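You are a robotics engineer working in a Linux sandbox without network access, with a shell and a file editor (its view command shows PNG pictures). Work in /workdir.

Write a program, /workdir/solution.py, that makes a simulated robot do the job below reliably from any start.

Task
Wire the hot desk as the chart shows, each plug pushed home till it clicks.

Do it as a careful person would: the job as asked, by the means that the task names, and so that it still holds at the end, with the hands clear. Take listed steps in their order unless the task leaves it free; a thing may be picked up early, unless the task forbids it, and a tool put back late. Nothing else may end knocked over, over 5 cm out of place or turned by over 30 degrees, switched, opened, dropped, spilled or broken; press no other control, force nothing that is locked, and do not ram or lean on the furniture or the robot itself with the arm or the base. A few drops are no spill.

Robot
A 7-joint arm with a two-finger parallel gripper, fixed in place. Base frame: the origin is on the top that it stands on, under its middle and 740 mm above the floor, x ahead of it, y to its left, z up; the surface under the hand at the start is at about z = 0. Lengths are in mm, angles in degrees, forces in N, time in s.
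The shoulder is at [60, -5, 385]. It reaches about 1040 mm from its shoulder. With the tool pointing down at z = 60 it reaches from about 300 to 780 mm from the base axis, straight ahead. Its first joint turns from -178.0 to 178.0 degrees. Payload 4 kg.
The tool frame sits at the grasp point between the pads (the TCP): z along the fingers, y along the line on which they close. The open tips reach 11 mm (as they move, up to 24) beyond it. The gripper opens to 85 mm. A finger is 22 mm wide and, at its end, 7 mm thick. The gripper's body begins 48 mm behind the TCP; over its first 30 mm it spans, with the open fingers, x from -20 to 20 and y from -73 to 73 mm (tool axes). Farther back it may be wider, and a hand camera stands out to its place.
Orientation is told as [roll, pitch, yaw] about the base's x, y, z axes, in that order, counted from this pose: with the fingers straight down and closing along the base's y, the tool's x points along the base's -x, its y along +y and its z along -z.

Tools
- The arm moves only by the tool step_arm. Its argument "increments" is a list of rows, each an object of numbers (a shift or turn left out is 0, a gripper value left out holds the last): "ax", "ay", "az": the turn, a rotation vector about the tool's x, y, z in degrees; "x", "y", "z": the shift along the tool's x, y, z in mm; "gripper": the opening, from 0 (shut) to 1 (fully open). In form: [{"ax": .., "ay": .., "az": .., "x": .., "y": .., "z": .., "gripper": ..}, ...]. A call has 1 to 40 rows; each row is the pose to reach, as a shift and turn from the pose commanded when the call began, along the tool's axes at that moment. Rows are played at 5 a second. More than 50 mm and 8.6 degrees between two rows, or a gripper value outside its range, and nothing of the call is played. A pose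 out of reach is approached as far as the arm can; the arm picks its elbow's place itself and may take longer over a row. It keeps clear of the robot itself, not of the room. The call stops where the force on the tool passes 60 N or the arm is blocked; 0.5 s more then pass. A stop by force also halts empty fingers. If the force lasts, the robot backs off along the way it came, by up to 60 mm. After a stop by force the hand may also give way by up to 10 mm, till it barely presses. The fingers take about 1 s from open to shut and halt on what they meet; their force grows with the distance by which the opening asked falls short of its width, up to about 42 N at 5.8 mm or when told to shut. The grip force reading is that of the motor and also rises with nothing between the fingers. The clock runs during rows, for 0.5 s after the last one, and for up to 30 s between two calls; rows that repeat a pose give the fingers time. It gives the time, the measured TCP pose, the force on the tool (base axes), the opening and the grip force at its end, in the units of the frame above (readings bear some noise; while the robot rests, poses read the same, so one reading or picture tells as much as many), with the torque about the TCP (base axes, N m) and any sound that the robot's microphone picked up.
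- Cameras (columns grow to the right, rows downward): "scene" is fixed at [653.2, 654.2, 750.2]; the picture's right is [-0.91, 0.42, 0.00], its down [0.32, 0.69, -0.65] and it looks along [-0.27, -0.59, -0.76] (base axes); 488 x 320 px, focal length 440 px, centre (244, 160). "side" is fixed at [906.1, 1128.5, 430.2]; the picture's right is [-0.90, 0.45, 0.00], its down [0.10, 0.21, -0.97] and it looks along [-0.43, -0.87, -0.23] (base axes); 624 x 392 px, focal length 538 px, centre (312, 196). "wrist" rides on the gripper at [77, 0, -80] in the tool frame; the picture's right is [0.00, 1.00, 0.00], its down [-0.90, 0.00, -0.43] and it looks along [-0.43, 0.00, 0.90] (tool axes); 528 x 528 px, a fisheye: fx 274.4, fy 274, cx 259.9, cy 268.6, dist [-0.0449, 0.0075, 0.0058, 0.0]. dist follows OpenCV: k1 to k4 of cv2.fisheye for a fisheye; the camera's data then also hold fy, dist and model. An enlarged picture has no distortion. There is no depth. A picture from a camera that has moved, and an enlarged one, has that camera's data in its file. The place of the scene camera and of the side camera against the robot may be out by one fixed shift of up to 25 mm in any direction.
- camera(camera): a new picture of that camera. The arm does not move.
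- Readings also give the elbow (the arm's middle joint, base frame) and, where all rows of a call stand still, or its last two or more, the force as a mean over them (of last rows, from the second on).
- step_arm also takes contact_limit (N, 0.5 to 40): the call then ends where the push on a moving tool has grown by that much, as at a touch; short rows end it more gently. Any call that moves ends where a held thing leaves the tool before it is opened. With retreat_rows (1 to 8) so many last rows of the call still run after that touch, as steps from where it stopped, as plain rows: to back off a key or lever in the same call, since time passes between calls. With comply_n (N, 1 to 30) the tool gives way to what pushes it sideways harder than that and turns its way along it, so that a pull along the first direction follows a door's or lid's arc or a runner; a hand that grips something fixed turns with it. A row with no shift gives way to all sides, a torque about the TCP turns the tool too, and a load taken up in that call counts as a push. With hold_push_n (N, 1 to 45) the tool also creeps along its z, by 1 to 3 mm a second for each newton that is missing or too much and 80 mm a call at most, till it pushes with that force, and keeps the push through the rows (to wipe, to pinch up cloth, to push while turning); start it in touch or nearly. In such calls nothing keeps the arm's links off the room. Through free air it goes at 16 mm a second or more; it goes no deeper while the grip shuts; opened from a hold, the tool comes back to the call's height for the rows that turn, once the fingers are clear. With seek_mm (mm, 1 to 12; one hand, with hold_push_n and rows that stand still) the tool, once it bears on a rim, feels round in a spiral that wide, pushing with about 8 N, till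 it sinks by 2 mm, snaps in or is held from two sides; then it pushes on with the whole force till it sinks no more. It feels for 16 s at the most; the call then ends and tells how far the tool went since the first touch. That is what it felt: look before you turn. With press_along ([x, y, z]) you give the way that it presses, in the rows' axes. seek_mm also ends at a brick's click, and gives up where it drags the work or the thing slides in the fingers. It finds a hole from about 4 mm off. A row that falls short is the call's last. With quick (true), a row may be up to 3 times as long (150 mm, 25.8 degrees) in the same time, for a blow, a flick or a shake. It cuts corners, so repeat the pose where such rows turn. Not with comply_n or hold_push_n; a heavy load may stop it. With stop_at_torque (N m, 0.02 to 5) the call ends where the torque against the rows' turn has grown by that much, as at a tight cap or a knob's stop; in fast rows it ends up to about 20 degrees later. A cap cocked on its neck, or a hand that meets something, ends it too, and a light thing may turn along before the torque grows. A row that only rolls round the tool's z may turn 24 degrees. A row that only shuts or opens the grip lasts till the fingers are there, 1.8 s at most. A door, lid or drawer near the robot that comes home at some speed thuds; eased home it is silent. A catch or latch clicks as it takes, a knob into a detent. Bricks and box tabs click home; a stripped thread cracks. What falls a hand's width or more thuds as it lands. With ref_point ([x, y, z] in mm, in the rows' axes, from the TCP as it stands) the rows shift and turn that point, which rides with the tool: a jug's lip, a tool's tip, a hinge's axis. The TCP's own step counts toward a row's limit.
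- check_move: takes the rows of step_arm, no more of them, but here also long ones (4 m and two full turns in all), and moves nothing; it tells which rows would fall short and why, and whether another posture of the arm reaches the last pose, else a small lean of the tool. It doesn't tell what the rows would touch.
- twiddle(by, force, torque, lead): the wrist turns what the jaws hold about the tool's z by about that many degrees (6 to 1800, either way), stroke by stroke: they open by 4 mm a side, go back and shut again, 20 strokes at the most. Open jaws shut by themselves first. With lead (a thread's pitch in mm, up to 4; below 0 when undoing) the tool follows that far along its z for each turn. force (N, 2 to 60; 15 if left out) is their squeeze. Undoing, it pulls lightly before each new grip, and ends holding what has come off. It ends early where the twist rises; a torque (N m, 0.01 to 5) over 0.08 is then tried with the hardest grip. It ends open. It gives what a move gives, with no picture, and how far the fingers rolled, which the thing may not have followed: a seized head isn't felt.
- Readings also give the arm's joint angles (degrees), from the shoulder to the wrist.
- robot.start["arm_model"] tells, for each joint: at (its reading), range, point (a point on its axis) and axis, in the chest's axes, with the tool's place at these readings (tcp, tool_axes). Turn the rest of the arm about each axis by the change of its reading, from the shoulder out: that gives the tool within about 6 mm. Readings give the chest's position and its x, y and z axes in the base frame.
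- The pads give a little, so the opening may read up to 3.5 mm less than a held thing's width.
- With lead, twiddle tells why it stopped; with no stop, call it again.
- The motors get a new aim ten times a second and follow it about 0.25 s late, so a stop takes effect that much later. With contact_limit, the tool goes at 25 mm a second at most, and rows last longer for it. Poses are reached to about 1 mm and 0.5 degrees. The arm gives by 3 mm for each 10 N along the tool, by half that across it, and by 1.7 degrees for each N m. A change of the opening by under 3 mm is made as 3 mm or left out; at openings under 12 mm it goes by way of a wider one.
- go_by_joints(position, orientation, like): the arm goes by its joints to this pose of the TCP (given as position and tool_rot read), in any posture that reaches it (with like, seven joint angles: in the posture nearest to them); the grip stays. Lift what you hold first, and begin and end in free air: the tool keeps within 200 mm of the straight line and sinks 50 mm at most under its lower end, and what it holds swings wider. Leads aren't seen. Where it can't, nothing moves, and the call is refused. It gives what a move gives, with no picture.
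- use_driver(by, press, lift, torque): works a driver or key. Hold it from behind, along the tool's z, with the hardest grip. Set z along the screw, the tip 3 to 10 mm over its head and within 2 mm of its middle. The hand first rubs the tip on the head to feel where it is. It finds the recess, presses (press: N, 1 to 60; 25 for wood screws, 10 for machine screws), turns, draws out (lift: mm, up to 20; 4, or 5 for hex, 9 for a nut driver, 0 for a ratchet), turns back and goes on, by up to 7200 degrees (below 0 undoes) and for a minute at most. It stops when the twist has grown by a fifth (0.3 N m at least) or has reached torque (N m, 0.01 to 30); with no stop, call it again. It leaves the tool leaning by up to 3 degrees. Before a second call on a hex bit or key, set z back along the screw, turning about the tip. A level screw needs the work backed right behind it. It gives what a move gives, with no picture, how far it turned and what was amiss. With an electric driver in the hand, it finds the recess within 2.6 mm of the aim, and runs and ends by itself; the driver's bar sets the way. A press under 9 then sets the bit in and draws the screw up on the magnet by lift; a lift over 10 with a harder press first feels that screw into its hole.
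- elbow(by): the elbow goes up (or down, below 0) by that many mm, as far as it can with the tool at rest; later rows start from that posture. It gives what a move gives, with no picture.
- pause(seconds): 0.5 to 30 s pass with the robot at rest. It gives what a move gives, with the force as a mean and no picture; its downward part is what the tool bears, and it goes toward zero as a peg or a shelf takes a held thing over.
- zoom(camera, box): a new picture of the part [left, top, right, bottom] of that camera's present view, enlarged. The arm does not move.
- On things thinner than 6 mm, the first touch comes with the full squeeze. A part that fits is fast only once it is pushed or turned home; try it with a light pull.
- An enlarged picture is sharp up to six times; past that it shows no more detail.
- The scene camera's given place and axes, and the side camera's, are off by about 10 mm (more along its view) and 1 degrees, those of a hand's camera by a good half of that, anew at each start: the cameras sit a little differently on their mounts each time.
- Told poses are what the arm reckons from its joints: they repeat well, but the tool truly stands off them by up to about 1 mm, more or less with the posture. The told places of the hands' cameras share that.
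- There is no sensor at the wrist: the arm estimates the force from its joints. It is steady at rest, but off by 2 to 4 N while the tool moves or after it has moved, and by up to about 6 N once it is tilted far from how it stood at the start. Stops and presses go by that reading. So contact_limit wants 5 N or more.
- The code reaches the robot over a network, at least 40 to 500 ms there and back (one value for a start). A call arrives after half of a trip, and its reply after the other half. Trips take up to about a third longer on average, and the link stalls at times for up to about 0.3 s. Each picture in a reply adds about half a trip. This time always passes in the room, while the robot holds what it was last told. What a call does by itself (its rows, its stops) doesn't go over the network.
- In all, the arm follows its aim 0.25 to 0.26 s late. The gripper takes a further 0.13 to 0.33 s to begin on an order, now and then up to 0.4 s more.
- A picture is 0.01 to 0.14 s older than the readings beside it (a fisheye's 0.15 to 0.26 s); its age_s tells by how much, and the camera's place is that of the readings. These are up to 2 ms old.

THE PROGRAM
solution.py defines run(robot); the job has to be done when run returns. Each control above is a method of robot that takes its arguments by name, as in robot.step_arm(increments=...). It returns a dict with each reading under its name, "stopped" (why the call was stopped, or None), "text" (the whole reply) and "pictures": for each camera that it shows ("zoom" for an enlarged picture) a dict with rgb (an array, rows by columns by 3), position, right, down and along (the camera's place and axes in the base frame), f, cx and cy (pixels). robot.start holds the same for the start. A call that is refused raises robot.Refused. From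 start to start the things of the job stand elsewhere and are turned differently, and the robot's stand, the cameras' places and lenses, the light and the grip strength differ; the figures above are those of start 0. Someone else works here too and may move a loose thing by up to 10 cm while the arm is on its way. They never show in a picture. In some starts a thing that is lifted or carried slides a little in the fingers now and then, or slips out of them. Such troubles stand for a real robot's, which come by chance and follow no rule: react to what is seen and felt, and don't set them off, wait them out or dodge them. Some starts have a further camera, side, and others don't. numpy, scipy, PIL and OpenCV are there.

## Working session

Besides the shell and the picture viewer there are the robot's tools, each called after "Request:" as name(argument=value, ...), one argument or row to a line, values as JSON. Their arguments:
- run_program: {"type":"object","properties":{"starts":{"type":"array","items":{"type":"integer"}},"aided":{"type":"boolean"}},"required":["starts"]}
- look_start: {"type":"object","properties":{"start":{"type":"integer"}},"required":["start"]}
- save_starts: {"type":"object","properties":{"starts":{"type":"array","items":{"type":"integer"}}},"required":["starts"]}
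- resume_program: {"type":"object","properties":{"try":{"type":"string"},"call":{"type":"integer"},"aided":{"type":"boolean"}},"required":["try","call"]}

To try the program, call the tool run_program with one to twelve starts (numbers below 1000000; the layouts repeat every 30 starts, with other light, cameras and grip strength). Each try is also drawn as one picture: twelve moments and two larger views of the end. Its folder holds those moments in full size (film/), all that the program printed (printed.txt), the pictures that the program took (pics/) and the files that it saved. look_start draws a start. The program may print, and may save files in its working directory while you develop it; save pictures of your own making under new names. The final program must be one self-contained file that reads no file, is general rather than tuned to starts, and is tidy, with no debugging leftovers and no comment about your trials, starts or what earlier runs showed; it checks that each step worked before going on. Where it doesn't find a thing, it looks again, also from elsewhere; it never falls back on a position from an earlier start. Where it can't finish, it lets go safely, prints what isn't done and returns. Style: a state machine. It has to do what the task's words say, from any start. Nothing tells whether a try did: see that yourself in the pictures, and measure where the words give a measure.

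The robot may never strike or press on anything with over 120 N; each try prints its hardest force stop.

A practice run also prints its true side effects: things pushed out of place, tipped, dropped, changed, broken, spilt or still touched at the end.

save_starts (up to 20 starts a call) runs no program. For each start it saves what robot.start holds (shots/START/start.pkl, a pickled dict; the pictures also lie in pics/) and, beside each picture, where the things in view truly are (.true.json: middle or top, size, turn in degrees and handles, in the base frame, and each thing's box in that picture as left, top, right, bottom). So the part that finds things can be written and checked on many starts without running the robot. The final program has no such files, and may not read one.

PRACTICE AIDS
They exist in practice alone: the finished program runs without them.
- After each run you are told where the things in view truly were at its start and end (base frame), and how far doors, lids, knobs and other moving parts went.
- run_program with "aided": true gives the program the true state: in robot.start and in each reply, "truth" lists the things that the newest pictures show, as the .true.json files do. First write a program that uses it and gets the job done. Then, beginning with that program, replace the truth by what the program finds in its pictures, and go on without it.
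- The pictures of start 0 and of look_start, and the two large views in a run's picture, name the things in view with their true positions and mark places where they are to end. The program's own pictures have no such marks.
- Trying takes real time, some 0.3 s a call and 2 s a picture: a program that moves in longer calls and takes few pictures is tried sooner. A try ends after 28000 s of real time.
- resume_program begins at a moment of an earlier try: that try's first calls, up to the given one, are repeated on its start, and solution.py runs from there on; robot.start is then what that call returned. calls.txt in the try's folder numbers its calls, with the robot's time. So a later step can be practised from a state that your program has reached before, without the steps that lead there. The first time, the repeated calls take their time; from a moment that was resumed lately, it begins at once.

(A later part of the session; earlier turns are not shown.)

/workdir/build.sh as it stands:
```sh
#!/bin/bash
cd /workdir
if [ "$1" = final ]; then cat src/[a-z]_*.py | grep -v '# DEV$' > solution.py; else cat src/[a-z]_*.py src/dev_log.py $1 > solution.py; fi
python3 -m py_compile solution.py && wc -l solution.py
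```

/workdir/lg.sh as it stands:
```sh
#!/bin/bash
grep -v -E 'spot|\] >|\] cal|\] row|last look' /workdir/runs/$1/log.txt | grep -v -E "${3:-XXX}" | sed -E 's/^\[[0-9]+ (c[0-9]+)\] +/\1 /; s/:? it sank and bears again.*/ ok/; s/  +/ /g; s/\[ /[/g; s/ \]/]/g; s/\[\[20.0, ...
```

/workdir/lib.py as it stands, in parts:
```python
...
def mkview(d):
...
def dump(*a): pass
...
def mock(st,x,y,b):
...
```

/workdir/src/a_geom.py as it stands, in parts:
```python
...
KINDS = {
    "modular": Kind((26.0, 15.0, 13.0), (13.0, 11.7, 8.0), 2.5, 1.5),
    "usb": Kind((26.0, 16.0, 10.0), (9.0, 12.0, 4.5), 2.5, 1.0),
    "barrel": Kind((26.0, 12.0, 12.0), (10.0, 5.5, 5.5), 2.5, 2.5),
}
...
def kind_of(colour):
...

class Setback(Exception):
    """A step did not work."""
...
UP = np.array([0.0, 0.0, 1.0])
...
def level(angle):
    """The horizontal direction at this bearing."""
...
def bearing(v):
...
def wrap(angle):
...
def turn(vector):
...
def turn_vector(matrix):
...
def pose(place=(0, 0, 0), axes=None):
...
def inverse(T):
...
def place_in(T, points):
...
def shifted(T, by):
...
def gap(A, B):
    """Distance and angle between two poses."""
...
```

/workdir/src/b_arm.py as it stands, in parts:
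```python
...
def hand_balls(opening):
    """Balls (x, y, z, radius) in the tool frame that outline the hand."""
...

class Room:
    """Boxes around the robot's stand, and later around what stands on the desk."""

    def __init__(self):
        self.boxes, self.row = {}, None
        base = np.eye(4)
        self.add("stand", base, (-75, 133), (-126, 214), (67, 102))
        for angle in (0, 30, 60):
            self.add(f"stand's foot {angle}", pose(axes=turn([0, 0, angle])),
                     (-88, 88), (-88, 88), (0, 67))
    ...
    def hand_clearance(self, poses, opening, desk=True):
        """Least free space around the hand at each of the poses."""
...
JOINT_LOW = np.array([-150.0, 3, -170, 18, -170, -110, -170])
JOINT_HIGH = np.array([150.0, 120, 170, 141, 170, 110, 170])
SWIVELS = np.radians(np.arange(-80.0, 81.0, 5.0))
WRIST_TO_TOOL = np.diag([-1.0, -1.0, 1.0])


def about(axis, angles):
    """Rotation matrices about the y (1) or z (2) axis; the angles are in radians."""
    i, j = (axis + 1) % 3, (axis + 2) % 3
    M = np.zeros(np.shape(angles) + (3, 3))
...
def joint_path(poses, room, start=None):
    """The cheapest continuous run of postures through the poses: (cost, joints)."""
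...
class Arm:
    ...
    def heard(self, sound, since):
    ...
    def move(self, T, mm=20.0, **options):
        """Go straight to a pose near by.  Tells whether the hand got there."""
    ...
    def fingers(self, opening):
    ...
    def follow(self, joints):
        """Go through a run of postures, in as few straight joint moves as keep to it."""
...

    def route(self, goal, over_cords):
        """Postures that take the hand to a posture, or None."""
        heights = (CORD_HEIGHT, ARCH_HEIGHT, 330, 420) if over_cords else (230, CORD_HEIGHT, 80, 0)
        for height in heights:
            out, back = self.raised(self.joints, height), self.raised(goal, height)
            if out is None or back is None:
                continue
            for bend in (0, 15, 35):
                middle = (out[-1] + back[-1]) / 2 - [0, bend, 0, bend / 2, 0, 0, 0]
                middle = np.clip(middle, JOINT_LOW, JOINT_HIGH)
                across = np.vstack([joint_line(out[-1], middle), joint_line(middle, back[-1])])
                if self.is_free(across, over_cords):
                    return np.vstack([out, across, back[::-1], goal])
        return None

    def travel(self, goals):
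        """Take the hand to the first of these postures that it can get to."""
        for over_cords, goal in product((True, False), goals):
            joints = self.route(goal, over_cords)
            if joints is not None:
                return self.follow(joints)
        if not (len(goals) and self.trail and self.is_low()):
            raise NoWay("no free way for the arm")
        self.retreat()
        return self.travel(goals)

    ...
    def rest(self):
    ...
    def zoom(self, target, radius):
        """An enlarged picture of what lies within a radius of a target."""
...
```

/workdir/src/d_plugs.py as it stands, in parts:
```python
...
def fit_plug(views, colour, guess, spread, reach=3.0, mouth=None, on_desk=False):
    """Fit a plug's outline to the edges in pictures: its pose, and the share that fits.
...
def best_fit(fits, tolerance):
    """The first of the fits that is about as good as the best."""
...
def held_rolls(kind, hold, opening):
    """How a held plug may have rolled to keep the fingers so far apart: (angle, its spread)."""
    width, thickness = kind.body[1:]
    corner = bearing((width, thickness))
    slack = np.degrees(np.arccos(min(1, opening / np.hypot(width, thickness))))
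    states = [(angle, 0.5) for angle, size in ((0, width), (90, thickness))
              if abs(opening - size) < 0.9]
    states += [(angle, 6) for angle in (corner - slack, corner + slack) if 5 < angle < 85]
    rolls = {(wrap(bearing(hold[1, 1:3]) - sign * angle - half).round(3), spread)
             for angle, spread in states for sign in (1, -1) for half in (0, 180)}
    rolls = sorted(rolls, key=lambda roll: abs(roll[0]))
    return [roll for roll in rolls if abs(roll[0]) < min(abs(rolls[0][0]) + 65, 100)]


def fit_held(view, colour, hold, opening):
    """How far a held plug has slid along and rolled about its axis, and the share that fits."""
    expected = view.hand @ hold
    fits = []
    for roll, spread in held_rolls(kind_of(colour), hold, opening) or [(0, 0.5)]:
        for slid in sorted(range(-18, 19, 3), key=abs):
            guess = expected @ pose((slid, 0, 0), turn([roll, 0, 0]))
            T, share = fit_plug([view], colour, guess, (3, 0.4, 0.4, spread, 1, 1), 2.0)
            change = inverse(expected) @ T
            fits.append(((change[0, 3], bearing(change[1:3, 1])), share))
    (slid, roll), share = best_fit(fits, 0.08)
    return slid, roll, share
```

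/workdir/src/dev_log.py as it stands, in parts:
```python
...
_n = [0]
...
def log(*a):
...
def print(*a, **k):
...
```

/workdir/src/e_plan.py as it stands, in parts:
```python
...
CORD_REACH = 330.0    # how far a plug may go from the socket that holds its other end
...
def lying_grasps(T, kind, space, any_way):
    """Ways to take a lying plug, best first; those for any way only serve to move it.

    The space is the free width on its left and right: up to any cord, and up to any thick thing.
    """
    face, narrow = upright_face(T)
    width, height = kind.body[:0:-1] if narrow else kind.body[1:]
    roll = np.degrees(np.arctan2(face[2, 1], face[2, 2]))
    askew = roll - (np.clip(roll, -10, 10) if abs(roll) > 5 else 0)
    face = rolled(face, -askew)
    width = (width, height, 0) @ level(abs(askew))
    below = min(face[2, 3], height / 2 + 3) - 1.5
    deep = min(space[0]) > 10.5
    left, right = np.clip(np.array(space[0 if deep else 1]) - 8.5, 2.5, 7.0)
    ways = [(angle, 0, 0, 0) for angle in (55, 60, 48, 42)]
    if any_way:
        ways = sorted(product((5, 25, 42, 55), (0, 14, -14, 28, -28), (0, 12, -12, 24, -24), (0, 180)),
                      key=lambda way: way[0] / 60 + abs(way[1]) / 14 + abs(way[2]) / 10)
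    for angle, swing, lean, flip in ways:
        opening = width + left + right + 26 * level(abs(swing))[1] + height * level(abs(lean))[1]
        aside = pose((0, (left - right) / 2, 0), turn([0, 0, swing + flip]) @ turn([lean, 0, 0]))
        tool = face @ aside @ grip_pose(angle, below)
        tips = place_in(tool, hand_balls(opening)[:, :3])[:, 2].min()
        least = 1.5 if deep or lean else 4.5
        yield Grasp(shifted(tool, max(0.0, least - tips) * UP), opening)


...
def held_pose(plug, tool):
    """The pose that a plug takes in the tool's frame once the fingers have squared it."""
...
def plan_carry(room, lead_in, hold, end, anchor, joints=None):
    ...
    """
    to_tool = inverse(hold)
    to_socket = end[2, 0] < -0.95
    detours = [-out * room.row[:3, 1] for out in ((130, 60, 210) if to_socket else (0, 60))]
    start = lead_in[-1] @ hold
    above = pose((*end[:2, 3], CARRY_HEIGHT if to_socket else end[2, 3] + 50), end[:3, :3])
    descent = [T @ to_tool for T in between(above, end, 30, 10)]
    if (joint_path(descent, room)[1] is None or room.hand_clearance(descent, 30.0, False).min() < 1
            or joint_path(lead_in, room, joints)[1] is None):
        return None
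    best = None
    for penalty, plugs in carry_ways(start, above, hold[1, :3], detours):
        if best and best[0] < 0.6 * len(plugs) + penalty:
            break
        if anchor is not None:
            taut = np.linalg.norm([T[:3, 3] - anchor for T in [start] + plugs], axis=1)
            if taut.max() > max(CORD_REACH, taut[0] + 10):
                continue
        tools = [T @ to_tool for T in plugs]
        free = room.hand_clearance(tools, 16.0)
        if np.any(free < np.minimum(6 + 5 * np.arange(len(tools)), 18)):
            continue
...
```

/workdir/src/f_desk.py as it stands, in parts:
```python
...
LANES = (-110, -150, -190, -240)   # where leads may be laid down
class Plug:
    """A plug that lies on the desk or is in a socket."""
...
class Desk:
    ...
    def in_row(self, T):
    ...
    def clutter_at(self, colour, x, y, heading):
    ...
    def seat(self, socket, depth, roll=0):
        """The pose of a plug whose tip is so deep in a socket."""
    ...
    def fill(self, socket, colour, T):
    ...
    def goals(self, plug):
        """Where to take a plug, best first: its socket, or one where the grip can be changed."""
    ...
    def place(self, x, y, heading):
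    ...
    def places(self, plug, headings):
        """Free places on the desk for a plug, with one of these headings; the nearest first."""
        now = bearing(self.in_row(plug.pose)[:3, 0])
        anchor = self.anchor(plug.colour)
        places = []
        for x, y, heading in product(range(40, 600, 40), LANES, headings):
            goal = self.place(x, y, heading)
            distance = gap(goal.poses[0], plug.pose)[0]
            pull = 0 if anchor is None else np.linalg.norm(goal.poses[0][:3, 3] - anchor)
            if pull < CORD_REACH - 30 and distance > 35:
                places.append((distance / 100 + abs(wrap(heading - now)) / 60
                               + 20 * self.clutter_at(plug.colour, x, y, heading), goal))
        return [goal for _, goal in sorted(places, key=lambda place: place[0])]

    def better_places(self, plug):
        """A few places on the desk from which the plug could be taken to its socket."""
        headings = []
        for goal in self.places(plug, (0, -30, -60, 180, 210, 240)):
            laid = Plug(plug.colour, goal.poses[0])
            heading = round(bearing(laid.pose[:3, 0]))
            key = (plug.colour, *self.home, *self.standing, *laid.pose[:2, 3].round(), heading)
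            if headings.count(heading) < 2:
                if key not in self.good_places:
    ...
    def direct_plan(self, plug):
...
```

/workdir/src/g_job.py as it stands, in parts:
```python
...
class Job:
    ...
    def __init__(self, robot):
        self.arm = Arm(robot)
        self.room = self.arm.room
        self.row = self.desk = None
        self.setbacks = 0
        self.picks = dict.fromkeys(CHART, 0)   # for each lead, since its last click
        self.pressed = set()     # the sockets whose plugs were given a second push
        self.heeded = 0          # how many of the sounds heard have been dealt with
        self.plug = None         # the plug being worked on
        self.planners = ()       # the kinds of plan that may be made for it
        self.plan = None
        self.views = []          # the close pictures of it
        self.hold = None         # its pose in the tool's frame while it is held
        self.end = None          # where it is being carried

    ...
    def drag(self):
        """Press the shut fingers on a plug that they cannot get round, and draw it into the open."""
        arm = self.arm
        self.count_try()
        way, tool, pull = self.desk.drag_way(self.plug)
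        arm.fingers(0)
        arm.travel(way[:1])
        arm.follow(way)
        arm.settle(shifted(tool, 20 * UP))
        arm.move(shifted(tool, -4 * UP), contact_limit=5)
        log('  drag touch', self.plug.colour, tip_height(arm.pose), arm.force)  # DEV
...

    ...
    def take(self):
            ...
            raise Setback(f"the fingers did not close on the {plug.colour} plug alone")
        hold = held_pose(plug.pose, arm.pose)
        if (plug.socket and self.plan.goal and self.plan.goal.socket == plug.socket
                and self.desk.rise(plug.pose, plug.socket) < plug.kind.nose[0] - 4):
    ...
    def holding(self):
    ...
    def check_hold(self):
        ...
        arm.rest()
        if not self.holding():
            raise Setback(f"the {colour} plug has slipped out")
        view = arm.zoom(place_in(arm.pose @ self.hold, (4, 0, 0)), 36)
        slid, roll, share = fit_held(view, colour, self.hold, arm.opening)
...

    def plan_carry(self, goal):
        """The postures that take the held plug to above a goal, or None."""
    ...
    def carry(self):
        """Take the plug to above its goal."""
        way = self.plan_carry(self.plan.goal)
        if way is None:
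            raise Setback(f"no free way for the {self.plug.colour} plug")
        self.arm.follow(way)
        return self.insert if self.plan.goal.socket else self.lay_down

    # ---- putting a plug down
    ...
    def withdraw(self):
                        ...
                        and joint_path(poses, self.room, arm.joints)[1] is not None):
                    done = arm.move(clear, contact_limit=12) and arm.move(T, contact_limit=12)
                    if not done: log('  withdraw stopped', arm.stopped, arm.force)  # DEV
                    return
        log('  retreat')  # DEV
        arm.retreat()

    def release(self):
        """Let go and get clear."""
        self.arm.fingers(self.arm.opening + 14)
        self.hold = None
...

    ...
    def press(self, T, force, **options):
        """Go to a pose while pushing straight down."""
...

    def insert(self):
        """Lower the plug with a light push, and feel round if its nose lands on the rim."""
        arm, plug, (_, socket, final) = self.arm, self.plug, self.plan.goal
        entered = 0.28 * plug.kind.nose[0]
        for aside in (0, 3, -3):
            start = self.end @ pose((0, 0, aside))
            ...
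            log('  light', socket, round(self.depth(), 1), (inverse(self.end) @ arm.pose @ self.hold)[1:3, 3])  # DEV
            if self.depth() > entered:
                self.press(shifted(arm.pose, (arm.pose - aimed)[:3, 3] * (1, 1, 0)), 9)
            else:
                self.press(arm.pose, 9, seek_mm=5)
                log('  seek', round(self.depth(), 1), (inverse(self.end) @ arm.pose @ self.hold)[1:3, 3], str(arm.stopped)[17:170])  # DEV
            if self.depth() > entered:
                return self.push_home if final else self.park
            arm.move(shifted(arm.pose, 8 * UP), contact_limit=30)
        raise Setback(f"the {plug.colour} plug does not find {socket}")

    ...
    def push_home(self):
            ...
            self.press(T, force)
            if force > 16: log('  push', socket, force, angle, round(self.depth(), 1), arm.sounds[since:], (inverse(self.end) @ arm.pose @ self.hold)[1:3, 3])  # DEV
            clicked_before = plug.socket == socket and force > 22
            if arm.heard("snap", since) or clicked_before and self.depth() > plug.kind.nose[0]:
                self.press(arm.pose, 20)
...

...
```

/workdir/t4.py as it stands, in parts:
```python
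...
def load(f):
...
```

```bash
cd /workdir && cat > t18.py <<'E'
from lib import *
rows=pickle.load(open('holds.pkl','rb'))
def fit2(view,colour,hold,opening):
    expected=view.hand@hold; fits=[]
    rolls=held_rolls(kind_of(colour),hold,opening) or [(0,.5)]
    rolls=[r for r in rolls if abs(r[0])<abs(rolls[0][0])+40]
    for (roll,spread),(slid,pitch) in product(rolls,[(0,0),(3,0),(-3,0),(0,12),(0,-12),(6,0),(-6,0),(9,0),(-9,0),(13,0),(-13,0)]):
        guess=expected@pose((slid,0,0),turn([0,pitch,0])@turn([roll,0,0]))
        T,share=fit_plug([view],colour,guess,(3,.6,.6,spread,5,3),2.0)
        fits.append((inverse(expected)@T,share))
    return best_fit(fits,0.1)
out=[]
for f,c,op,sh,slid,roll,t,tilt,exp in rows:
    tag,vs,colour,poses=pickle.load(open(f,'rb')); v=mkview(vs[0])
    E=poses[0]@inverse(pose((slid,0,0),turn([roll,0,0]))); hold=inverse(v.hand)@E
    C,share=fit2(v,colour,hold,op)
    tl=np.degrees(np.arccos(-(E@C)[2,0])); d=C[:3,3]; r=turn_vector(C[:3,:3])
    out.append(np.r_[d-t,tl-tilt,exp-tilt,t,r[1:]])
    if abs(t).max()>1.6 or abs(tilt-exp)>3 or abs(d).max()>1.3 or abs(r).max()>3.5: print(f[5:-9],colour,op,round(share,2),'fit',d.round(1),r.round(),'tilt',round(tl),'| true',t,tilt,exp)
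out=np.array(out); print(out.mean(0),'\n',out.std(0))
E
time python3 t18.py
```

```text
021_start1/d012 yellow 12.8 0.74 fit [-1.2  0.2  0.6] [-0.  0. -7.] tilt 7 | true [0.4 2.  0. ] 7.0 2.0
021_start1/d013 yellow 12.8 0.73 fit [ 0.1 -0.1  0. ] [-0.  0. -3.] tilt 3 | true [1.9 2.5 0.2] 6.0 0.0
021_start1/d023 white 16.0 0.79 fit [ 0.5 -0.3 -0.5] [0. 9. 1.] tilt 81 | true [-1.1  0.1 -0.2] 90.0 90.0
021_start1/d028 white 16.0 0.9 fit [-0.9  0.1 -1.3] [  0. -13.  -0.] tilt 13 | true [-0.3 -0.5 -0. ] 1.0 0.0
021_start1/d039 black 16.6 1.0 fit [-0.2  0.1  1.2] [42. 12. -5.] tilt 66 | true [1.2 0.3 3.5] 64.0 78.0
021_start1/d042 black 12.2 0.74 fit [-0.2  0.  -0.4] [0. 4. 0.] tilt 86 | true [-0.6 -0.  -0.1] 90.0 89.0
021_start1/d043 black 12.2 0.76 fit [-0.5 -0.  -0.4] [0. 5. 0.] tilt 5 | true [-1.1  0.5  0. ] 1.0 0.0
021_start12/d022 blue 14.8 0.6 fit [ 0.8 -0.3 -0.3] [-0.  7.  0.] tilt 83 | true [ 0.7 -0.1  0.1] 91.0 90.0
021_start12/d029 blue 12.7 0.47 fit [-1.5 -0.1  0.1] [ 1. -6. -3.] tilt 7 | true [ 0.5  1.6 -0.4] 4.0 0.0
021_start12/d030 blue 12.7 0.49 fit [-0.3  0.5  0.5] [ 0.  2. -4.] tilt 4 | true [-0.1  0.5  0.1] 3.0 0.0
021_start12/d033 blue 14.8 0.65 fit [ 0.5  0.5 -0.4] [0. 7. 1.] tilt 82 | true [ 0.2  0.3 -0.6] 89.0 89.0
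021_start12/d052 white 16.1 0.64 fit [ 0.7  0.5 -0.3] [ 0. 12.  1.] tilt 78 | true [0.  0.5 0.1] 90.0 90.0
021_start21/d003 yellow 14.7 0.74 fit [ 0.7  0.  -0.2] [-0.  4.  0.] tilt 86 | true [ 1.  -0.8  0.5] 90.0 90.0
021_start21/d014 yellow 12.9 0.74 fit [ 0.6 -0.3  0.1] [0. 1. 4.] tilt 4 | true [ 0.9 -2.  -0.2] 3.0 0.0
021_start21/d027 yellow 14.7 0.72 fit [ 1.4 -0.4 -1.2] [-0. -2.  1.] tilt 91 | true [ 0.7  0.4 -1.9] 93.0 90.0
021_start21/d035 yellow 19.9 0.89 fit [-0.9 -0.   0.3] [35. -5. -1.] tilt 94 | true [-0.8 -0.6  2.7] 93.0 90.0
021_start21/d038 yellow 19.9 0.83 fit [-1.6  0.2 -0.3] [-39.  -4.  -5.] tilt 93 | true [-2.   0.3  1.9] 89.0 88.0
021_start21/d041 yellow 19.6 0.84 fit [-2.9 -0.   0.6] [29. -6.  1.] tilt 95 | true [-3.1 -0.1  4.2] 96.0 90.0
021_start21/d044 yellow 14.7 0.63 fit [ 0.4 -0.3 -0.1] [-0.  4. -0.] tilt 86 | true [ 0.2 -0.1  0.4] 90.0 90.0
021_start21/d052 yellow 14.7 0.67 fit [ 0.1 -0.1  0. ] [0. 9. 0.] tilt 94 | true [-0.6 -0.5 -0.1] 102.0 103.0
021_start21/d060 black 11.9 0.81 fit [-0.5 -0.2 -0.7] [  0. -17.  -1.] tilt 105 | true [-0.4  0.2 -0.1] 88.0 88.0
021_start21/d067 white 16.1 0.68 fit [ 0.5 -0.8 -0.2] [-0. -7.  2.] tilt 97 | true [ 0.8 -0.3 -2.4] 103.0 90.0
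021_start21/d068 white 16.1 0.72 fit [ 0.7 -0.1 -0.7] [  0. -15.   0.] tilt 15 | true [ 1.7  0.8 -2.8] 14.0 0.0
021_start21/d071 white 18.9 0.9 fit [ 0.   0.2 -0.3] [-26.   2.   1.] tilt 62 | true [0.  0.1 0.5] 64.0 64.0
021_start21/d072 white 16.1 0.67 fit [ 0.3 -0.2 -0.4] [27.  1.  1.] tilt 2 | true [-0.7  1.  -0.6] 1.0 0.0
021_start21/d073 white 16.1 0.83 fit [ 0.6 -0.2 -0.2] [ 0. -4.  0.] tilt 4 | true [ 0.3  0.1 -0.8] 4.0 0.0
021_start21/d077 white 16.1 0.71 fit [-1.4 -0.3 -0.2] [ 0. -3.  0.] tilt 3 | true [ 0.4  0.7 -0.1] 2.0 0.0
021_start21/d084 blue 15.0 0.67 fit [ 0.  -0.1  0. ] [-0.  8.  0.] tilt 81 | true [ 0.3 -0.5  0. ] 89.0 89.0
021_start8/d003 yellow 14.7 0.72 fit [ 0.4 -0.2 -0.6] [ 0. -2.  2.] tilt 93 | true [ 0.5 -0.7 -1.6] 95.0 90.0
021_start8/d008 yellow 15.2 0.67 fit [ 1.1 -0.2 -0.2] [0. 9. 1.] tilt 9 | true [ 0.5 -0.   0.7] 1.0 0.0
021_start8/d020 black 12.0 0.78 fit [ 0.2  0.2 -0.2] [0. 2. 0.] tilt 2 | true [-0.3 -0.7  0.5] 4.0 0.0
021_start8/d026 black 12.0 0.84 fit [ 0.7  0.1 -0.5] [-0.  5. -0.] tilt 85 | true [ 0.2 -0.   0.2] 90.0 89.0
021_start8/d030 white 16.0 0.78 fit [ 0.7  0.3 -0.1] [-0. 10.  0.] tilt 80 | true [ 0.4 -0.3 -0.2] 90.0 90.0
021_start8/d031 white 16.0 0.96 fit [ 1.2  0.  -0.3] [-0. -8. -0.] tilt 8 | true [1.  0.4 0.9] 1.0 0.0
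021_start8/d035 white 16.0 0.74 fit [ 0.1 -0.2 -0.1] [-0. -5.  0.] tilt 6 | true [ 0.1 -0.  -0. ] 1.0 0.0
021_start8/d037 white 16.0 0.81 fit [-1.  -0.1  0.4] [-0. -1.  0.] tilt 1 | true [-1.8 -0.3  0.2] 2.0 0.0
021_start8/d047 white 18.9 0.86 fit [-0.7  0.1  0.5] [-24.   2.   1.] tilt 88 | true [-0.2 -0.6  1.1] 90.0 90.0
021_start8/d059 white 16.3 0.71 fit [ 0.5 -0.  -0.3] [-0. 10. -0.] tilt 80 | true [ 0.4 -0.1 -0.1] 90.0 91.0
021_start8/d069 white 16.0 0.72 fit [-0.3 -0.3 -0.3] [-0. -4.  0.] tilt 71 | true [-0.4 -0.5 -0.1] 67.0 67.0
021_start8/d081 blue 15.2 0.71 fit [ 0.3  0.1 -0. ] [0. 9. 0.] tilt 80 | true [ 0.8 -0.1 -0.1] 89.0 89.0
021_start8/d084 blue 15.2 0.73 fit [ 0.2  0.3 -0.1] [-0.  9.  0.] tilt 80 | true [ 0.1  0.2 -0.3] 89.0 90.0
021_start8/d085 blue 14.7 0.76 fit [ 1.7  0.  -0.3] [0. 2. 0.] tilt 2 | true [ 0.9 -0.2  0.7] 5.0 0.0
[ 0.07 -0.08 -0.22 -0.82 -1.15  0.02  0.08  0.05  1.1  -0.15] 
 [0.56 0.57 0.72 3.92 2.52 0.65 0.57 0.82 4.37 1.41]
real	1m18.908s
user	1m14.868s
sys	0m0.225s
```

```bash
cd /workdir && cp -r src src_v21 && python3 - <<'E'
import re
def sub(f,a,b):
    s=open(f).read(); assert s.count(a)==1,(f,a,s.count(a)); open(f,'w').write(s.replace(a,b))
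sub('src/e_plan.py',"for angle in (55, 60, 48, 42)]","for angle in (55, 60, 48, 42, 35, 28)]")
sub('src/e_plan.py',"""            or joint_path(lead_in, room, joints)[1] is None):
        return None
""","""            or joint_path(lead_in, room, joints)[1] is None):
        return None
    seated = shifted(descent[-1], -15 * UP)
    if to_socket and (room.hand_clearance(seated, 30.0, False) < -6 or body_height(seated) < 14):
        return None
""")
sub('src/b_arm.py',"""class Room:
""","""def body_height(tool):
    \"\"\"How high the hand is over the desk, its fingers aside.\"\"\"
    balls = hand_balls(30.0)
    balls = balls[balls[:, 2] < -40]
    return (place_in(tool, balls[:, :3])[:, 2] - balls[:, 3]).min()


class Room:
""")
sub('src/d_plugs.py',"< min(abs(rolls[0][0]) + 65, 100)]","< abs(rolls[0][0]) + 40]")
sub('src/d_plugs.py',"(3, 0.4, 0.4, spread, 1, 1), 2.0)","(3, 0.6, 0.6, spread, 4, 3), 2.0)")
sub('src/d_plugs.py',"best_fit(fits, 0.08)","best_fit(fits, 0.12)")
E
(time python3 t15.py B > /tmp/B.txt) 2>&1 | grep real & 
cat > t19.py <<'E'
from lib import *
rows=pickle.load(open('holds.pkl','rb')); out=[]
for f,c,op,sh,slid,roll,t,tilt,exp in rows:
    tag,vs,colour,poses=pickle.load(open(f,'rb')); v=mkview(vs[0])
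    E=poses[0]@inverse(pose((slid,0,0),turn([roll,0,0]))); hold=inverse(v.hand)@E
    s,r,share=fit_held(v,colour,hold,op); out.append((s-t[0],slid-t[0],t[0],share))
    if abs(s)>1.2 or abs(r)>3 or share<.55: print(f[5:-9],colour,op,round(share,2),round(s,1),round(r),'| old',slid,roll,'true',t)
out=np.array(out); print(out.mean(0),out.std(0))
E
python3 t19.py; wait; cat /tmp/B.txt
```

```text
021_start1/d012 yellow 12.8 0.74 -1.2 0 | old -1.5 0.0 true [0.4 2.  0. ]
021_start1/d039 black 16.6 1.0 -0.2 41 | old 0.0 -43.0 true [1.2 0.3 3.5]
021_start1/d047 black 12.2 0.63 1.3 0 | old 1.2 0.0 true [ 0.6 -0.2 -1. ]
021_start12/d011 yellow 13.3 0.52 -0.0 0 | old -0.1 0.0 true [-0.1 -0.4 -0.4]
021_start12/d029 blue 12.7 0.44 -1.1 0 | old 1.1 1.0 true [ 0.5  1.6 -0.4]
021_start12/d030 blue 12.7 0.49 -0.3 0 | old -0.4 0.0 true [-0.1  0.5  0.1]
021_start21/d027 yellow 14.7 0.75 1.4 0 | old 1.7 0.0 true [ 0.7  0.4 -1.9]
021_start21/d035 yellow 19.9 0.89 -0.9 35 | old -1.0 36.0 true [-0.8 -0.6  2.7]
021_start21/d038 yellow 19.9 0.83 -1.6 -39 | old -1.5 38.0 true [-2.   0.3  1.9]
021_start21/d041 yellow 19.6 0.88 -2.9 30 | old -2.9 32.0 true [-3.1 -0.1  4.2]
021_start21/d071 white 18.9 0.9 0.0 -26 | old -0.1 -26.0 true [0.  0.1 0.5]
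021_start21/d072 white 16.1 0.67 0.3 27 | old 0.3 27.0 true [-0.7  1.  -0.6]
021_start21/d077 white 16.1 0.69 -1.4 0 | old -1.4 0.0 true [ 0.4  0.7 -0.1]
021_start8/d047 white 18.9 0.86 -0.7 -24 | old -0.7 -25.0 true [-0.2 -0.6  1.1]
021_start8/d085 blue 14.7 0.78 1.7 0 | old 1.6 0.0 true [ 0.9 -0.2  0.7]
[ 0.08 -0.06  0.02  0.74] [0.56 0.98 0.65 0.09]
real	2m12.757s
B phone LINE   15:... 30:... 45:... 60:... 75:... 90:... 105:... 120:... 135:... 150:... 165:...
B panel PHONE  15:... 30:DDD 45:DDD 60:DDD 75:DDD 90:DDD 105:DDD 120:DDD 135:DDD 150:DDD 165:.D.
B panel DATA   15:... 30:DDD 45:DDD 60:DDD 75:DDD 90:DDD 105:DDD 120:DDD 135:DDD 150:DDD 165:...
B dock DATA    15:... 30:DDD 45:DDD 60:DDD 75:DDD 90:DDD 105:DDD 120:DDD 135:DDD 150:D.. 165:D..
B panel POWER  15:.DD 30:DDD 45:DDD 60:DDD 75:DDD 90:DDD 105:DDD 120:DDD 135:DDD 150:DDD 165:.DD
B dock POWER   15:... 30:DDD 45:DDD 60:DDD 75:DDD 90:DDD 105:DDD 120:DDD 135:D.. 150:... 165:...
B dock USB     15:... 30:DD. 45:DD. 60:DD. 75:DD. 90:DD. 105:DD. 120:DD. 135:DD. 150:DD. 165:.D.
B light USB    15:... 30:DDD 45:DDD 60:DDD 75:DDD 90:DDD 105:DDD 120:... 135:... 150:... 165:...
```

```bash
cd /workdir && cat > t20.py <<'E'
from lib import *
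j=mock(21,285,385,0); d=j.desk
d.fill('phone LINE','yellow',d.seat('phone LINE',0)); a=502
for az in (-125,-135,-145,-155,-165):
  s=''
  for r in (220,260,295):
    for dh in (-15,0,15,30):
        c=np.array([a,0,0])+r*level(az)
        p=Plug('yellow',j.row@pose((c[0],c[1],6.5),turn([0,0,az+dh])))
        pl=d.direct_plan(p)
        s+=f'{np.degrees(np.arccos(-pl.grasp.tool[2,2])):3.0f}' if pl else '  .'
    s+=' |'
  print(az,s,flush=True)
E
time python3 t20.py; ./lg.sh 021_start1 130 'withdraw stopped|seen|hold|push|light' | head -70
```

```text
-125   .  .  . 28 |  .  . 28 35 |  . 28 35 48 |
-135   .  .  .  . |  .  . 28 35 | 28 28 35 42 |
-145   .  .  .  . |  .  . 28 28 | 28 28 28 35 |
-155   .  .  .  . | 28  .  . 28 | 28 28 28 35 |
-165   .  .  .  . |  .  .  .  . | 28  . 28 28 |
c48 drift [0.3 -0.8 0.2] looks 7 miss 0.0 0.1 row [285.2 384.7 0.3] 0.0
c53 no plan direct_plan yellow [628 -46.] 8
c64 inspect yellow 0.9 [629.8 -45.6 6.2] 11 [-0.4 -0.1] 
!! c64 inspect: the yellow plug cannot be taken as it lies
c72 no plan direct_plan yellow [628 -46.] 15
c72 no plan direct_plan yellow [236 -120.] -172
c83 inspect yellow 0.9 [629.6 -45.8 6.2] 11 [-0.3 -0.0] 
!! c83 inspect: the yellow plug cannot be taken as it lies
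c101 drag touch yellow 16.9 [-0.5 1.8 2.2]
c102 dragged 4.7 [-0.1 5.2 4.5]
c121 no plan direct_plan yellow [236 -118.] -172
c121 no plan direct_plan yellow [630 -48.] 8
c132 inspect yellow 0.9 [234.6 -119.3 6.3] -171 [-0.7 -0.6] [[10.0, 20.0], [20.0, 20.0]]
c132 plan (None, False) [-0.0 -0.0 -1.]
c167 inspect yellow 0.9 [534.9 -68.7 6.2] 22 [-0.2 -1.2] 
c167 plan ('panel SPARE', False) [0.7 0.3 -0.5]
c195 parked 8.2
c206 inspect yellow panel SPARE 1.0 [400.2 0.8 58.9] -90 [-87.9 -0.] 
c206 plan ('phone LINE', True) [0.5 -0.0 -0.8]
c243 no plan direct_plan yellow [272 -164.] -135
c255 inspect yellow 0.9 [272.3 -163.4 6.6] -133 [-1.9 -1.7] [[20.0, 3.5], [20.0, 20.0]]
c255 plan (None, False) [-0.0 -0.0 -1.]
c290 inspect yellow 0.9 [312.8 -120.9 8.9] -70 [-4.3 70.2] 
c290 plan ('panel PHONE', True) [0.0 -0.6 -0.7]
c349 inspect white 0.9 [-18.5 -79.6 4.9] 169 [-0.0 -2.6] 
c376 seek 4.5 [-0.9 1.3] 
c402 inspect white 0.9 [269.7 -116.1 6.8] -36 [-10.8 2.9] 
c402 plan ('dock USB', True) [0.5 -0.4 -0.7]
c444 no plan direct_plan black [214 -66.] -75
c444 no plan direct_plan black [352 -58.] -98
c456 inspect blue 0.9 [14.9 -130.0 6.3] 174 [-0.9 -0.2] 
c456 plan ('dock DATA', True) [-0.8 0.0 -0.5]
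c507 inspect blue 0.9 [363.9 -169 6.2] -62 [-0.6 -0.0] 
c507 plan ('panel DATA', True) [0.3 -0.6 -0.6]
c546 no plan direct_plan black [214 -66.] -75
c546 no plan direct_plan black [354 -58.] -98
c556 inspect black 0.5 [213.5 -65.5 8.8] -79 [-11.2 -27.4] 
c556 plan (None, False) [-0.1 0.0 -0.9]
c583 no plan direct_plan black [370 -70.] -75
c595 inspect black 0.9 [243.0 -107.4 5.7] -59 [-0.6 -0.7] 
c595 plan ('panel POWER', True) [0.3 -0.5 -0.7]
c634 no plan direct_plan black [384 -78.] -53
c644 inspect black 0.9 [384.4 -79.1 10.5] -45 [-24.1 -4.1] 
c644 plan ('dock POWER', True) [0.2 -0.2 -0.9]
!! c693 All plugs are home.
real	0m13.212s
user	0m12.334s
sys	0m0.538s
```

```bash
cd /workdir && python3 - <<'E'
def sub(f,a,b):
    s=open(f).read(); assert s.count(a)==1,(f,a,s.count(a)); open(f,'w').write(s.replace(a,b))
sub('src/f_desk.py','''        """Free places on the desk for a plug, with one of these headings; the nearest first."""
        now = bearing(self.in_row(plug.pose)[:3, 0])
        anchor = self.anchor(plug.colour)
        places = []
        for x, y, heading in product(range(40, 600, 40), LANES, headings):
            goal = self.place(x, y, heading)
            distance = gap(goal.poses[0], plug.pose)[0]
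            pull = 0 if anchor is None else np.linalg.norm(goal.poses[0][:3, 3] - anchor)
            if pull < CORD_REACH - 30 and distance > 35:
                places.append((distance / 100 + abs(wrap(heading - now)) / 60
                               + 20 * self.clutter_at(plug.colour, x, y, heading), goal))
''','''        """Free places on the desk for a plug, with one of these headings; the nearest first.

        If the lead is held fast, its plug stays put only when it points away from that socket,
        and lies flattest straight in front of it.
        """
        now = bearing(self.in_row(plug.pose)[:3, 0])
        anchor = self.anchor(plug.colour)
        spots = [(*spot, 0) for spot in product(range(40, 600, 40), LANES, headings)]
        if anchor is not None:
            foot = place_in(inverse(self.row), anchor)
            spots = [(*(foot + radius * level(heading))[:2], heading,
                      abs(heading + 90) * (plug.kind == KINDS["usb"]))
                     for radius in (230, 260, 290) for heading in range(-155, -20, 13)]
        places = []
        for x, y, heading, twist in spots:
            goal = self.place(x, y, heading)
            distance = gap(goal.poses[0], plug.pose)[0]
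            if distance > 35 and -50 < x < 700:
                places.append((distance / 100 + abs(wrap(heading - now)) / 60 + twist / 15
                               + 20 * self.clutter_at(plug.colour, x, y, heading), goal))
''')
# routes
sub('src/b_arm.py','''    def route(self, goal, over_cords):
        """Postures that take the hand to a posture, or None."""
''','''    def route(self, goal, over_cords, bends):
        """Postures that take the hand to a posture, or None; the way may bend in its middle."""
''')
sub('src/b_arm.py','''            for bend in (0, 15, 35):
                middle = (out[-1] + back[-1]) / 2 - [0, bend, 0, bend / 2, 0, 0, 0]
                middle = np.clip(middle, JOINT_LOW, JOINT_HIGH)
''','''            for bend in bends:
                middle = np.clip((out[-1] + back[-1]) / 2 + bend, JOINT_LOW, JOINT_HIGH)
''')
sub('src/b_arm.py','''        for over_cords, goal in product((True, False), goals):
            joints = self.route(goal, over_cords)
''','''        for bends, over_cords, goal in product((LIFTS, SWERVES), (True, False), goals):
            joints = self.route(goal, over_cords, bends)
''')
sub('src/b_arm.py','''WRIST_TO_TOOL = np.diag([-1.0, -1.0, 1.0])
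''','''WRIST_TO_TOOL = np.diag([-1.0, -1.0, 1.0])
# Changes to the posture halfway along a move that may take the hand round an obstacle.
LIFTS = [(0, -lift, 0, -lift / 2, 0, 0, 0) for lift in (0, 15, 35)]
SWERVES = [(swing, -lift, 0, -lift / 2, 0, nod, 0)
           for swing, lift, nod in product((0, -25, 25), (0, 20), (0, -40, 40))]
''')
# job
sub('src/g_job.py','''        way = self.plan_carry(self.plan.goal)
        if way is None:
            raise Setback(f"no free way for the {self.plug.colour} plug")
        self.arm.follow(way)
        return self.insert if self.plan.goal.socket else self.lay_down
''','''        others = self.desk.goals(self.plug) if self.plan.goal.socket else []
        for goal in [self.plan.goal, *others]:
            way = self.plan_carry(goal)
            if way is not None:
                self.arm.follow(way)
                return self.insert if goal.socket else self.lay_down
        raise Setback(f"no free way for the {self.plug.colour} plug")
''')
sub('src/g_job.py','''                    done = arm.move(clear, contact_limit=12) and arm.move(T, contact_limit=12)
                    if not done: log('  withdraw stopped', arm.stopped, arm.force)  # DEV
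                    return
''','''                    arm.move(clear, contact_limit=12)
                    if gap(arm.pose, clear)[0] > 4: log('  withdraw off', (arm.pose - clear)[:3, 3], arm.stopped, arm.force)  # DEV
                    if not arm.stopped:
                        arm.move(T, contact_limit=12)
                    if arm.stopped: log('  withdraw stopped', arm.stopped, arm.force)  # DEV
                    return
''')
sub('src/g_job.py','''        """Let go and get clear."""
''','''        """Ease off, let go and get clear."""
        if self.plan.goal.socket:
            self.press(self.arm.pose, 5)
''')
sub('src/g_job.py','''    def insert(self):
        """Lower the plug with a light push, and feel round if its nose lands on the rim."""
        arm, plug, (_, socket, final) = self.arm, self.plug, self.plan.goal
        entered = 0.28 * plug.kind.nose[0]
''','''    def is_in(self):
        """Whether the nose is in the hole: it lies deep, or it sinks under a firmer push."""
        depth = self.depth()
        if depth > 0.33 * self.plug.kind.nose[0]:
            return True
        self.press(self.arm.pose, 15)
        log('  firm', round(self.depth(), 1))  # DEV
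        return self.depth() > max(depth + 1.2, 2.0)

    def insert(self):
        """Lower the plug with a light push, and feel round if its nose lands on the rim."""
        arm, plug, (_, socket, final) = self.arm, self.plug, self.plan.goal
''')
sub('src/g_job.py','''            if self.depth() > entered:
                self.press(shifted(arm.pose, (arm.pose - aimed)[:3, 3] * (1, 1, 0)), 9)
            else:
                self.press(arm.pose, 9, seek_mm=5)
                log('  seek', round(self.depth(), 1), (inverse(self.end) @ arm.pose @ self.hold)[1:3, 3], str(arm.stopped)[17:170])  # DEV
            if self.depth() > entered:
                return self.push_home if final else self.park
''','''            if self.is_in():
                self.press(shifted(arm.pose, (arm.pose - aimed)[:3, 3] * (1, 1, 0)), 9)
                return self.push_home if final else self.park
            self.press(arm.pose, 9, seek_mm=5)
            log('  seek', round(self.depth(), 1), (inverse(self.end) @ arm.pose @ self.hold)[1:3, 3], str(arm.stopped)[17:170])  # DEV
            if self.is_in():
                return self.push_home if final else self.park
''')
sub('src/g_job.py','''            if not self.holding():
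                break
''','''            if not self.holding() or self.depth() > plug.kind.nose[0] + 4:
                break
''')
sub('src/g_job.py','''        arm.fingers(0)
        if not plug.kind.body[2]''','''        if not plug.socket and 8 < abs(np.degrees(np.arcsin(plug.pose[2, 1]))) < 82: arm.rest(); dump('before', [arm.zoom(plug.pose[:3, 3], 36)], plug.colour, plug.pose)  # DEV
        arm.fingers(0)
        if not plug.socket and 8 < abs(np.degrees(np.arcsin(plug.pose[2, 1]))) < 82: arm.rest(); dump('after', [arm.zoom(plug.pose[:3, 3], 36)], plug.colour, plug.pose); log('  shut', _n[0], arm.opening)  # DEV
        if not plug.kind.body[2]''')
E
grep -n "since = " src/g_job.py; ./build.sh
```

```text
460:        since = len(arm.sounds)
2136 solution.py
```

```bash
cd /workdir && python3 - <<'E'
def sub(f,a,b):
    s=open(f).read(); assert s.count(a)==1,(f,a,s.count(a)); open(f,'w').write(s.replace(a,b))
sub('src/g_job.py','''        since = len(arm.sounds)
''','')
sub('src/g_job.py','arm.sounds[since:]','arm.sounds[self.taken:]')
sub('src/g_job.py','arm.heard("snap", since)','arm.heard("snap", self.taken)')
sub('src/g_job.py','''        self.plug = None         # the plug''','''        self.taken = 0           # how many had been heard when the plug in hand was taken
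        self.plug = None         # the plug''')
sub('src/g_job.py','''        hold = held_pose(plug.pose, arm.pose)
''','''        hold, self.taken = held_pose(plug.pose, arm.pose), len(arm.sounds)
''')
E
./build.sh
```

```text
2136 solution.py
```

Request:
run_program(
  starts=[104,105,106,107,109,110],
)

```text
start 104: the program ran to its end; ended at 3376 s after 1596 calls; force stops 0; side effects: none; picture: runs/023_start104/film.png
truly, at the start (base frame, mm): blue lead middle [606.0, 133.0, 3.0]; blue plug middle [410.0, 184.0, 7.0], turned 74.0 degrees; blue plug middle [802.0, 84.0, 7.0], turned -104.0 degrees; white lead middle [550.0, 171.0, 2.0]; white plug middle [353.0, 134.0, 5.0], turned 100.0 degrees; white plug middle [747.0, 207.0, 5.0], turned -79.0 degrees; yellow lead middle [581.0, 256.0, 3.0]; yellow plug middle [378.0, 260.0, 7.0], turned 89.0 degrees; yellow plug middle [783.0, 251.0, 7.0], turned -91.0 degrees; black lead middle [620.0, 300.0, 3.0]; black plug middle [419.0, 302.0, 6.0], turned 89.0 degrees; black plug middle [820.0, 299.0, 6.0], turned -91.0 degrees; wiring chart middle [464.0, 602.0, 140.0], turned 0.0 degrees; thumb nut middle [135.0, 265.0, 7.0], turned 180.0 degrees; axle plate middle [95.0, 350.0, 14.0], turned 90.0 degrees; axle plate middle [95.0, 440.0, 14.0], turned 90.0 degrees
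truly, at the end (base frame, mm): blue lead middle [489.0, 382.0, 77.0]; blue plug middle [584.0, 385.0, 52.0], turned 0.0 degrees; blue plug middle [404.0, 385.0, 44.0], turned -180.0 degrees; white lead middle [382.0, 387.0, 66.0]; white plug middle [285.0, 385.0, 38.0], turned 1.0 degrees; white plug middle [450.0, 385.0, 46.0], turned 0.0 degrees; yellow lead middle [744.0, 380.0, 68.0]; yellow plug middle [787.0, 385.0, 42.0], turned 0.0 degrees; yellow plug middle [635.0, 385.0, 52.0], turned 0.0 degrees; black lead middle [442.0, 443.0, 62.0]; black plug middle [360.0, 385.0, 45.0], turned 90.0 degrees; black plug middle [534.0, 384.0, 54.0], turned -180.0 degrees
take: the yellow plug has slipped out
take: the fingers met something beside the yellow plug
take: the yellow plug does not come up
take: the fingers did not close on the yellow plug alone
push_home: the white plug does not click into dock USB
take: the fingers did not close on the white plug alone
insert: something is in the way above panel DATA
insert: the blue plug has shifted far in the fingers
All plugs are home.

start 105: the program ran to its end; ended at 1055 s after 552 calls; force stops 0; side effects: none; picture: runs/023_start105/film.png
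truly, at the start (base frame, mm): blue lead middle [613.0, 126.0, 3.0]; blue plug middle [416.0, 172.0, 7.0], turned 77.0 degrees; blue plug middle [810.0, 80.0, 7.0], turned -103.0 degrees; white lead middle [445.0, 218.0, 2.0]; white plug middle [245.0, 229.0, 5.0], turned 87.0 degrees; white plug middle [645.0, 206.0, 5.0], turned -93.0 degrees; yellow lead middle [664.0, 227.0, 3.0]; yellow plug middle [466.0, 268.0, 7.0], turned 78.0 degrees; yellow plug middle [862.0, 185.0, 7.0], turned -102.0 degrees; black lead middle [630.0, 271.0, 3.0]; black plug middle [434.0, 315.0, 6.0], turned 78.0 degrees; black plug middle [826.0, 228.0, 6.0], turned -103.0 degrees
truly, at the end (base frame, mm): blue lead middle [512.0, 402.0, 144.0]; blue plug middle [405.0, 385.0, 44.0], turned 180.0 degrees; blue plug middle [585.0, 385.0, 52.0], turned -180.0 degrees; white lead middle [369.0, 428.0, 127.0]; white plug middle [285.0, 385.0, 38.0], turned 179.0 degrees; white plug middle [450.0, 385.0, 46.0], turned -180.0 degrees; yellow lead middle [713.0, 436.0, 126.0]; yellow plug middle [635.0, 385.0, 52.0], turned 179.0 degrees; yellow plug middle [788.0, 385.0, 42.0], turned 180.0 degrees; black lead middle [446.0, 424.0, 137.0]; black plug middle [360.0, 385.0, 45.0], turned 180.0 degrees; black plug middle [535.0, 385.0, 53.0], turned 180.0 degrees
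take: the yellow plug has shifted far in the fingers
All plugs are home.

start 106: the program ran to its end; ended at 1092 s after 552 calls; force stops 0; side effects: none; picture: runs/023_start106/film.png
truly, at the start (base frame, mm): blue lead middle [277.0, 181.0, 3.0]; blue plug middle [391.0, 348.0, 7.0], turned -34.0 degrees; blue plug middle [162.0, 14.0, 7.0], turned 146.0 degrees; white lead middle [402.0, 140.0, 2.0]; white plug middle [553.0, 270.0, 5.0], turned -49.0 degrees; white plug middle [249.0, 11.0, 5.0], turned 131.0 degrees; yellow lead middle [301.0, -16.0, 3.0]; yellow plug middle [367.0, 175.0, 7.0], turned -8.0 degrees; yellow plug middle [200.0, -191.0, 7.0], turned 147.0 degrees; black lead middle [452.0, 63.0, 3.0]; black plug middle [592.0, 206.0, 6.0], turned -44.0 degrees; black plug middle [311.0, -81.0, 6.0], turned 136.0 degrees; wiring chart middle [631.0, -102.0, 140.0], turned -146.0 degrees
truly, at the end (base frame, mm): blue lead middle [555.0, 29.0, 137.0]; blue plug middle [587.0, 113.0, 44.0], turned 45.0 degrees; blue plug middle [460.0, -14.0, 52.0], turned 45.0 degrees; white lead middle [642.0, 111.0, 130.0]; white plug middle [672.0, 197.0, 38.0], turned 45.0 degrees; white plug middle [555.0, 81.0, 46.0], turned 45.0 degrees; yellow lead middle [399.0, -155.0, 108.0]; yellow plug middle [424.0, -49.0, 52.0], turned 45.0 degrees; yellow plug middle [317.0, -157.0, 42.0], turned 45.0 degrees; black lead middle [531.0, 58.0, 65.0]; black plug middle [495.0, 21.0, 53.0], turned 45.0 degrees; black plug middle [619.0, 145.0, 45.0], turned 46.0 degrees
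All plugs are home.

start 107: the program ran to its end; ended at 1072 s after 568 calls; force stops 0; side effects: none; picture: runs/023_start107/film.png
truly, at the start (base frame, mm): blue lead middle [535.0, 124.0, 3.0]; blue plug middle [338.0, 79.0, 7.0], turned 103.0 degrees; blue plug middle [733.0, 169.0, 7.0], turned -77.0 degrees; white lead middle [486.0, 235.0, 2.0]; white plug middle [286.0, 246.0, 5.0], turned 87.0 degrees; white plug middle [687.0, 224.0, 5.0], turned -93.0 degrees; yellow lead middle [612.0, 204.0, 3.0]; yellow plug middle [410.0, 215.0, 7.0], turned 88.0 degrees; yellow plug middle [813.0, 180.0, 7.0], turned -100.0 degrees; black lead middle [659.0, 315.0, 3.0]; black plug middle [459.0, 319.0, 6.0], turned 89.0 degrees; black plug middle [860.0, 310.0, 6.0], turned -91.0 degrees
truly, at the end (base frame, mm): blue lead middle [482.0, 426.0, 131.0]; blue plug middle [405.0, 385.0, 44.0], turned -180.0 degrees; blue plug middle [585.0, 385.0, 52.0], turned -180.0 degrees; white lead middle [368.0, 426.0, 127.0]; white plug middle [285.0, 385.0, 38.0], turned 179.0 degrees; white plug middle [450.0, 384.0, 46.0], turned 179.0 degrees; yellow lead middle [690.0, 411.0, 88.0]; yellow plug middle [635.0, 385.0, 52.0], turned 180.0 degrees; yellow plug middle [788.0, 385.0, 42.0], turned 180.0 degrees; black lead middle [442.0, 428.0, 134.0]; black plug middle [360.0, 386.0, 46.0], turned 179.0 degrees; black plug middle [535.0, 385.0, 53.0], turned -180.0 degrees
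All plugs are home.

start 109: the program ran to its end; ended at 3102 s after 1505 calls; force stops 2, the hardest at 60 N; side effects: none; picture: runs/023_start109/film.png
truly, at the start (base frame, mm): blue lead middle [508.0, 124.0, 3.0]; blue plug middle [313.0, 177.0, 7.0], turned 75.0 degrees; blue plug middle [703.0, 71.0, 7.0], turned -105.0 degrees; white lead middle [466.0, 205.0, 2.0]; white plug middle [275.0, 267.0, 5.0], turned 72.0 degrees; white plug middle [657.0, 144.0, 5.0], turned -108.0 degrees; yellow lead middle [665.0, 230.0, 3.0]; yellow plug middle [463.0, 239.0, 7.0], turned 96.0 degrees; yellow plug middle [863.0, 191.0, 7.0], turned -103.0 degrees; black lead middle [541.0, 285.0, 3.0]; black plug middle [341.0, 270.0, 6.0], turned 93.0 degrees; black plug middle [741.0, 297.0, 6.0], turned -86.0 degrees; axle plate middle [95.0, 440.0, 14.0], turned 90.0 degrees; axle plate middle [95.0, 350.0, 14.0], turned 90.0 degrees; plate rest middle [95.0, 395.0, 5.0], turned 0.0 degrees; thumb nut middle [135.0, 265.0, 7.0], turned 180.0 degrees
truly, at the end (base frame, mm): blue lead middle [513.0, 403.0, 143.0]; blue plug middle [405.0, 385.0, 44.0], turned 179.0 degrees; blue plug middle [585.0, 385.0, 51.0], turned 180.0 degrees; white lead middle [370.0, 430.0, 125.0]; white plug middle [285.0, 385.0, 38.0], turned 180.0 degrees; white plug middle [451.0, 384.0, 47.0], turned 179.0 degrees; yellow lead middle [744.0, 409.0, 55.0]; yellow plug middle [636.0, 385.0, 52.0], turned -1.0 degrees; yellow plug middle [787.0, 385.0, 42.0], turned 179.0 degrees; black lead middle [439.0, 435.0, 119.0]; black plug middle [360.0, 385.0, 45.0], turned 178.0 degrees; black plug middle [535.0, 385.0, 53.0], turned -180.0 degrees
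take: the yellow plug does not come up
inspect: the yellow plug does not show clearly
take: the yellow plug has shifted far in the fingers
carry: the arm was held up on its way (None)
The yellow plug has come loose from phone LINE.
push_home: the yellow plug does not click into phone LINE
inspect: the yellow plug does not show clearly
insert: the yellow plug has slipped out
take: the yellow plug has shifted far in the fingers
take: the yellow plug has shifted far in the fingers
All plugs are home.

start 110: the program ran to its end; ended at 1120 s after 625 calls; force stops 0; side effects: none; picture: runs/023_start110/film.png
truly, at the start (base frame, mm): blue lead middle [634.0, 101.0, 3.0]; blue plug middle [432.0, 84.0, 7.0], turned 102.0 degrees; blue plug middle [835.0, 91.0, 7.0], turned -95.0 degrees; white lead middle [546.0, 161.0, 2.0]; white plug middle [354.0, 105.0, 5.0], turned 105.0 degrees; white plug middle [739.0, 215.0, 5.0], turned -74.0 degrees; yellow lead middle [734.0, 264.0, 3.0]; yellow plug middle [532.0, 266.0, 7.0], turned 90.0 degrees; yellow plug middle [937.0, 263.0, 7.0], turned -90.0 degrees; black lead middle [534.0, 302.0, 3.0]; black plug middle [335.0, 276.0, 6.0], turned 97.0 degrees; black plug middle [733.0, 328.0, 6.0], turned -83.0 degrees; axle plate middle [95.0, 350.0, 14.0], turned 90.0 degrees; axle plate middle [95.0, 440.0, 14.0], turned 90.0 degrees; plate rest middle [95.0, 395.0, 5.0], turned 0.0 degrees; thumb nut middle [135.0, 265.0, 7.0], turned 180.0 degrees
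truly, at the end (base frame, mm): blue lead middle [520.0, 400.0, 69.0]; blue plug middle [405.0, 385.0, 44.0], turned 179.0 degrees; blue plug middle [585.0, 385.0, 52.0], turned 180.0 degrees; white lead middle [346.0, 404.0, 66.0]; white plug middle [285.0, 385.0, 38.0], turned 180.0 degrees; white plug middle [450.0, 385.0, 46.0], turned -180.0 degrees; yellow lead middle [723.0, 423.0, 137.0]; yellow plug middle [635.0, 385.0, 52.0], turned 180.0 degrees; yellow plug middle [787.0, 385.0, 42.0], turned -180.0 degrees; black lead middle [447.0, 423.0, 138.0]; black plug middle [360.0, 385.0, 45.0], turned -180.0 degrees; black plug middle [535.0, 385.0, 53.0], turned -180.0 degrees
take: the fingers did not close on the black plug alone
All plugs are home.
```

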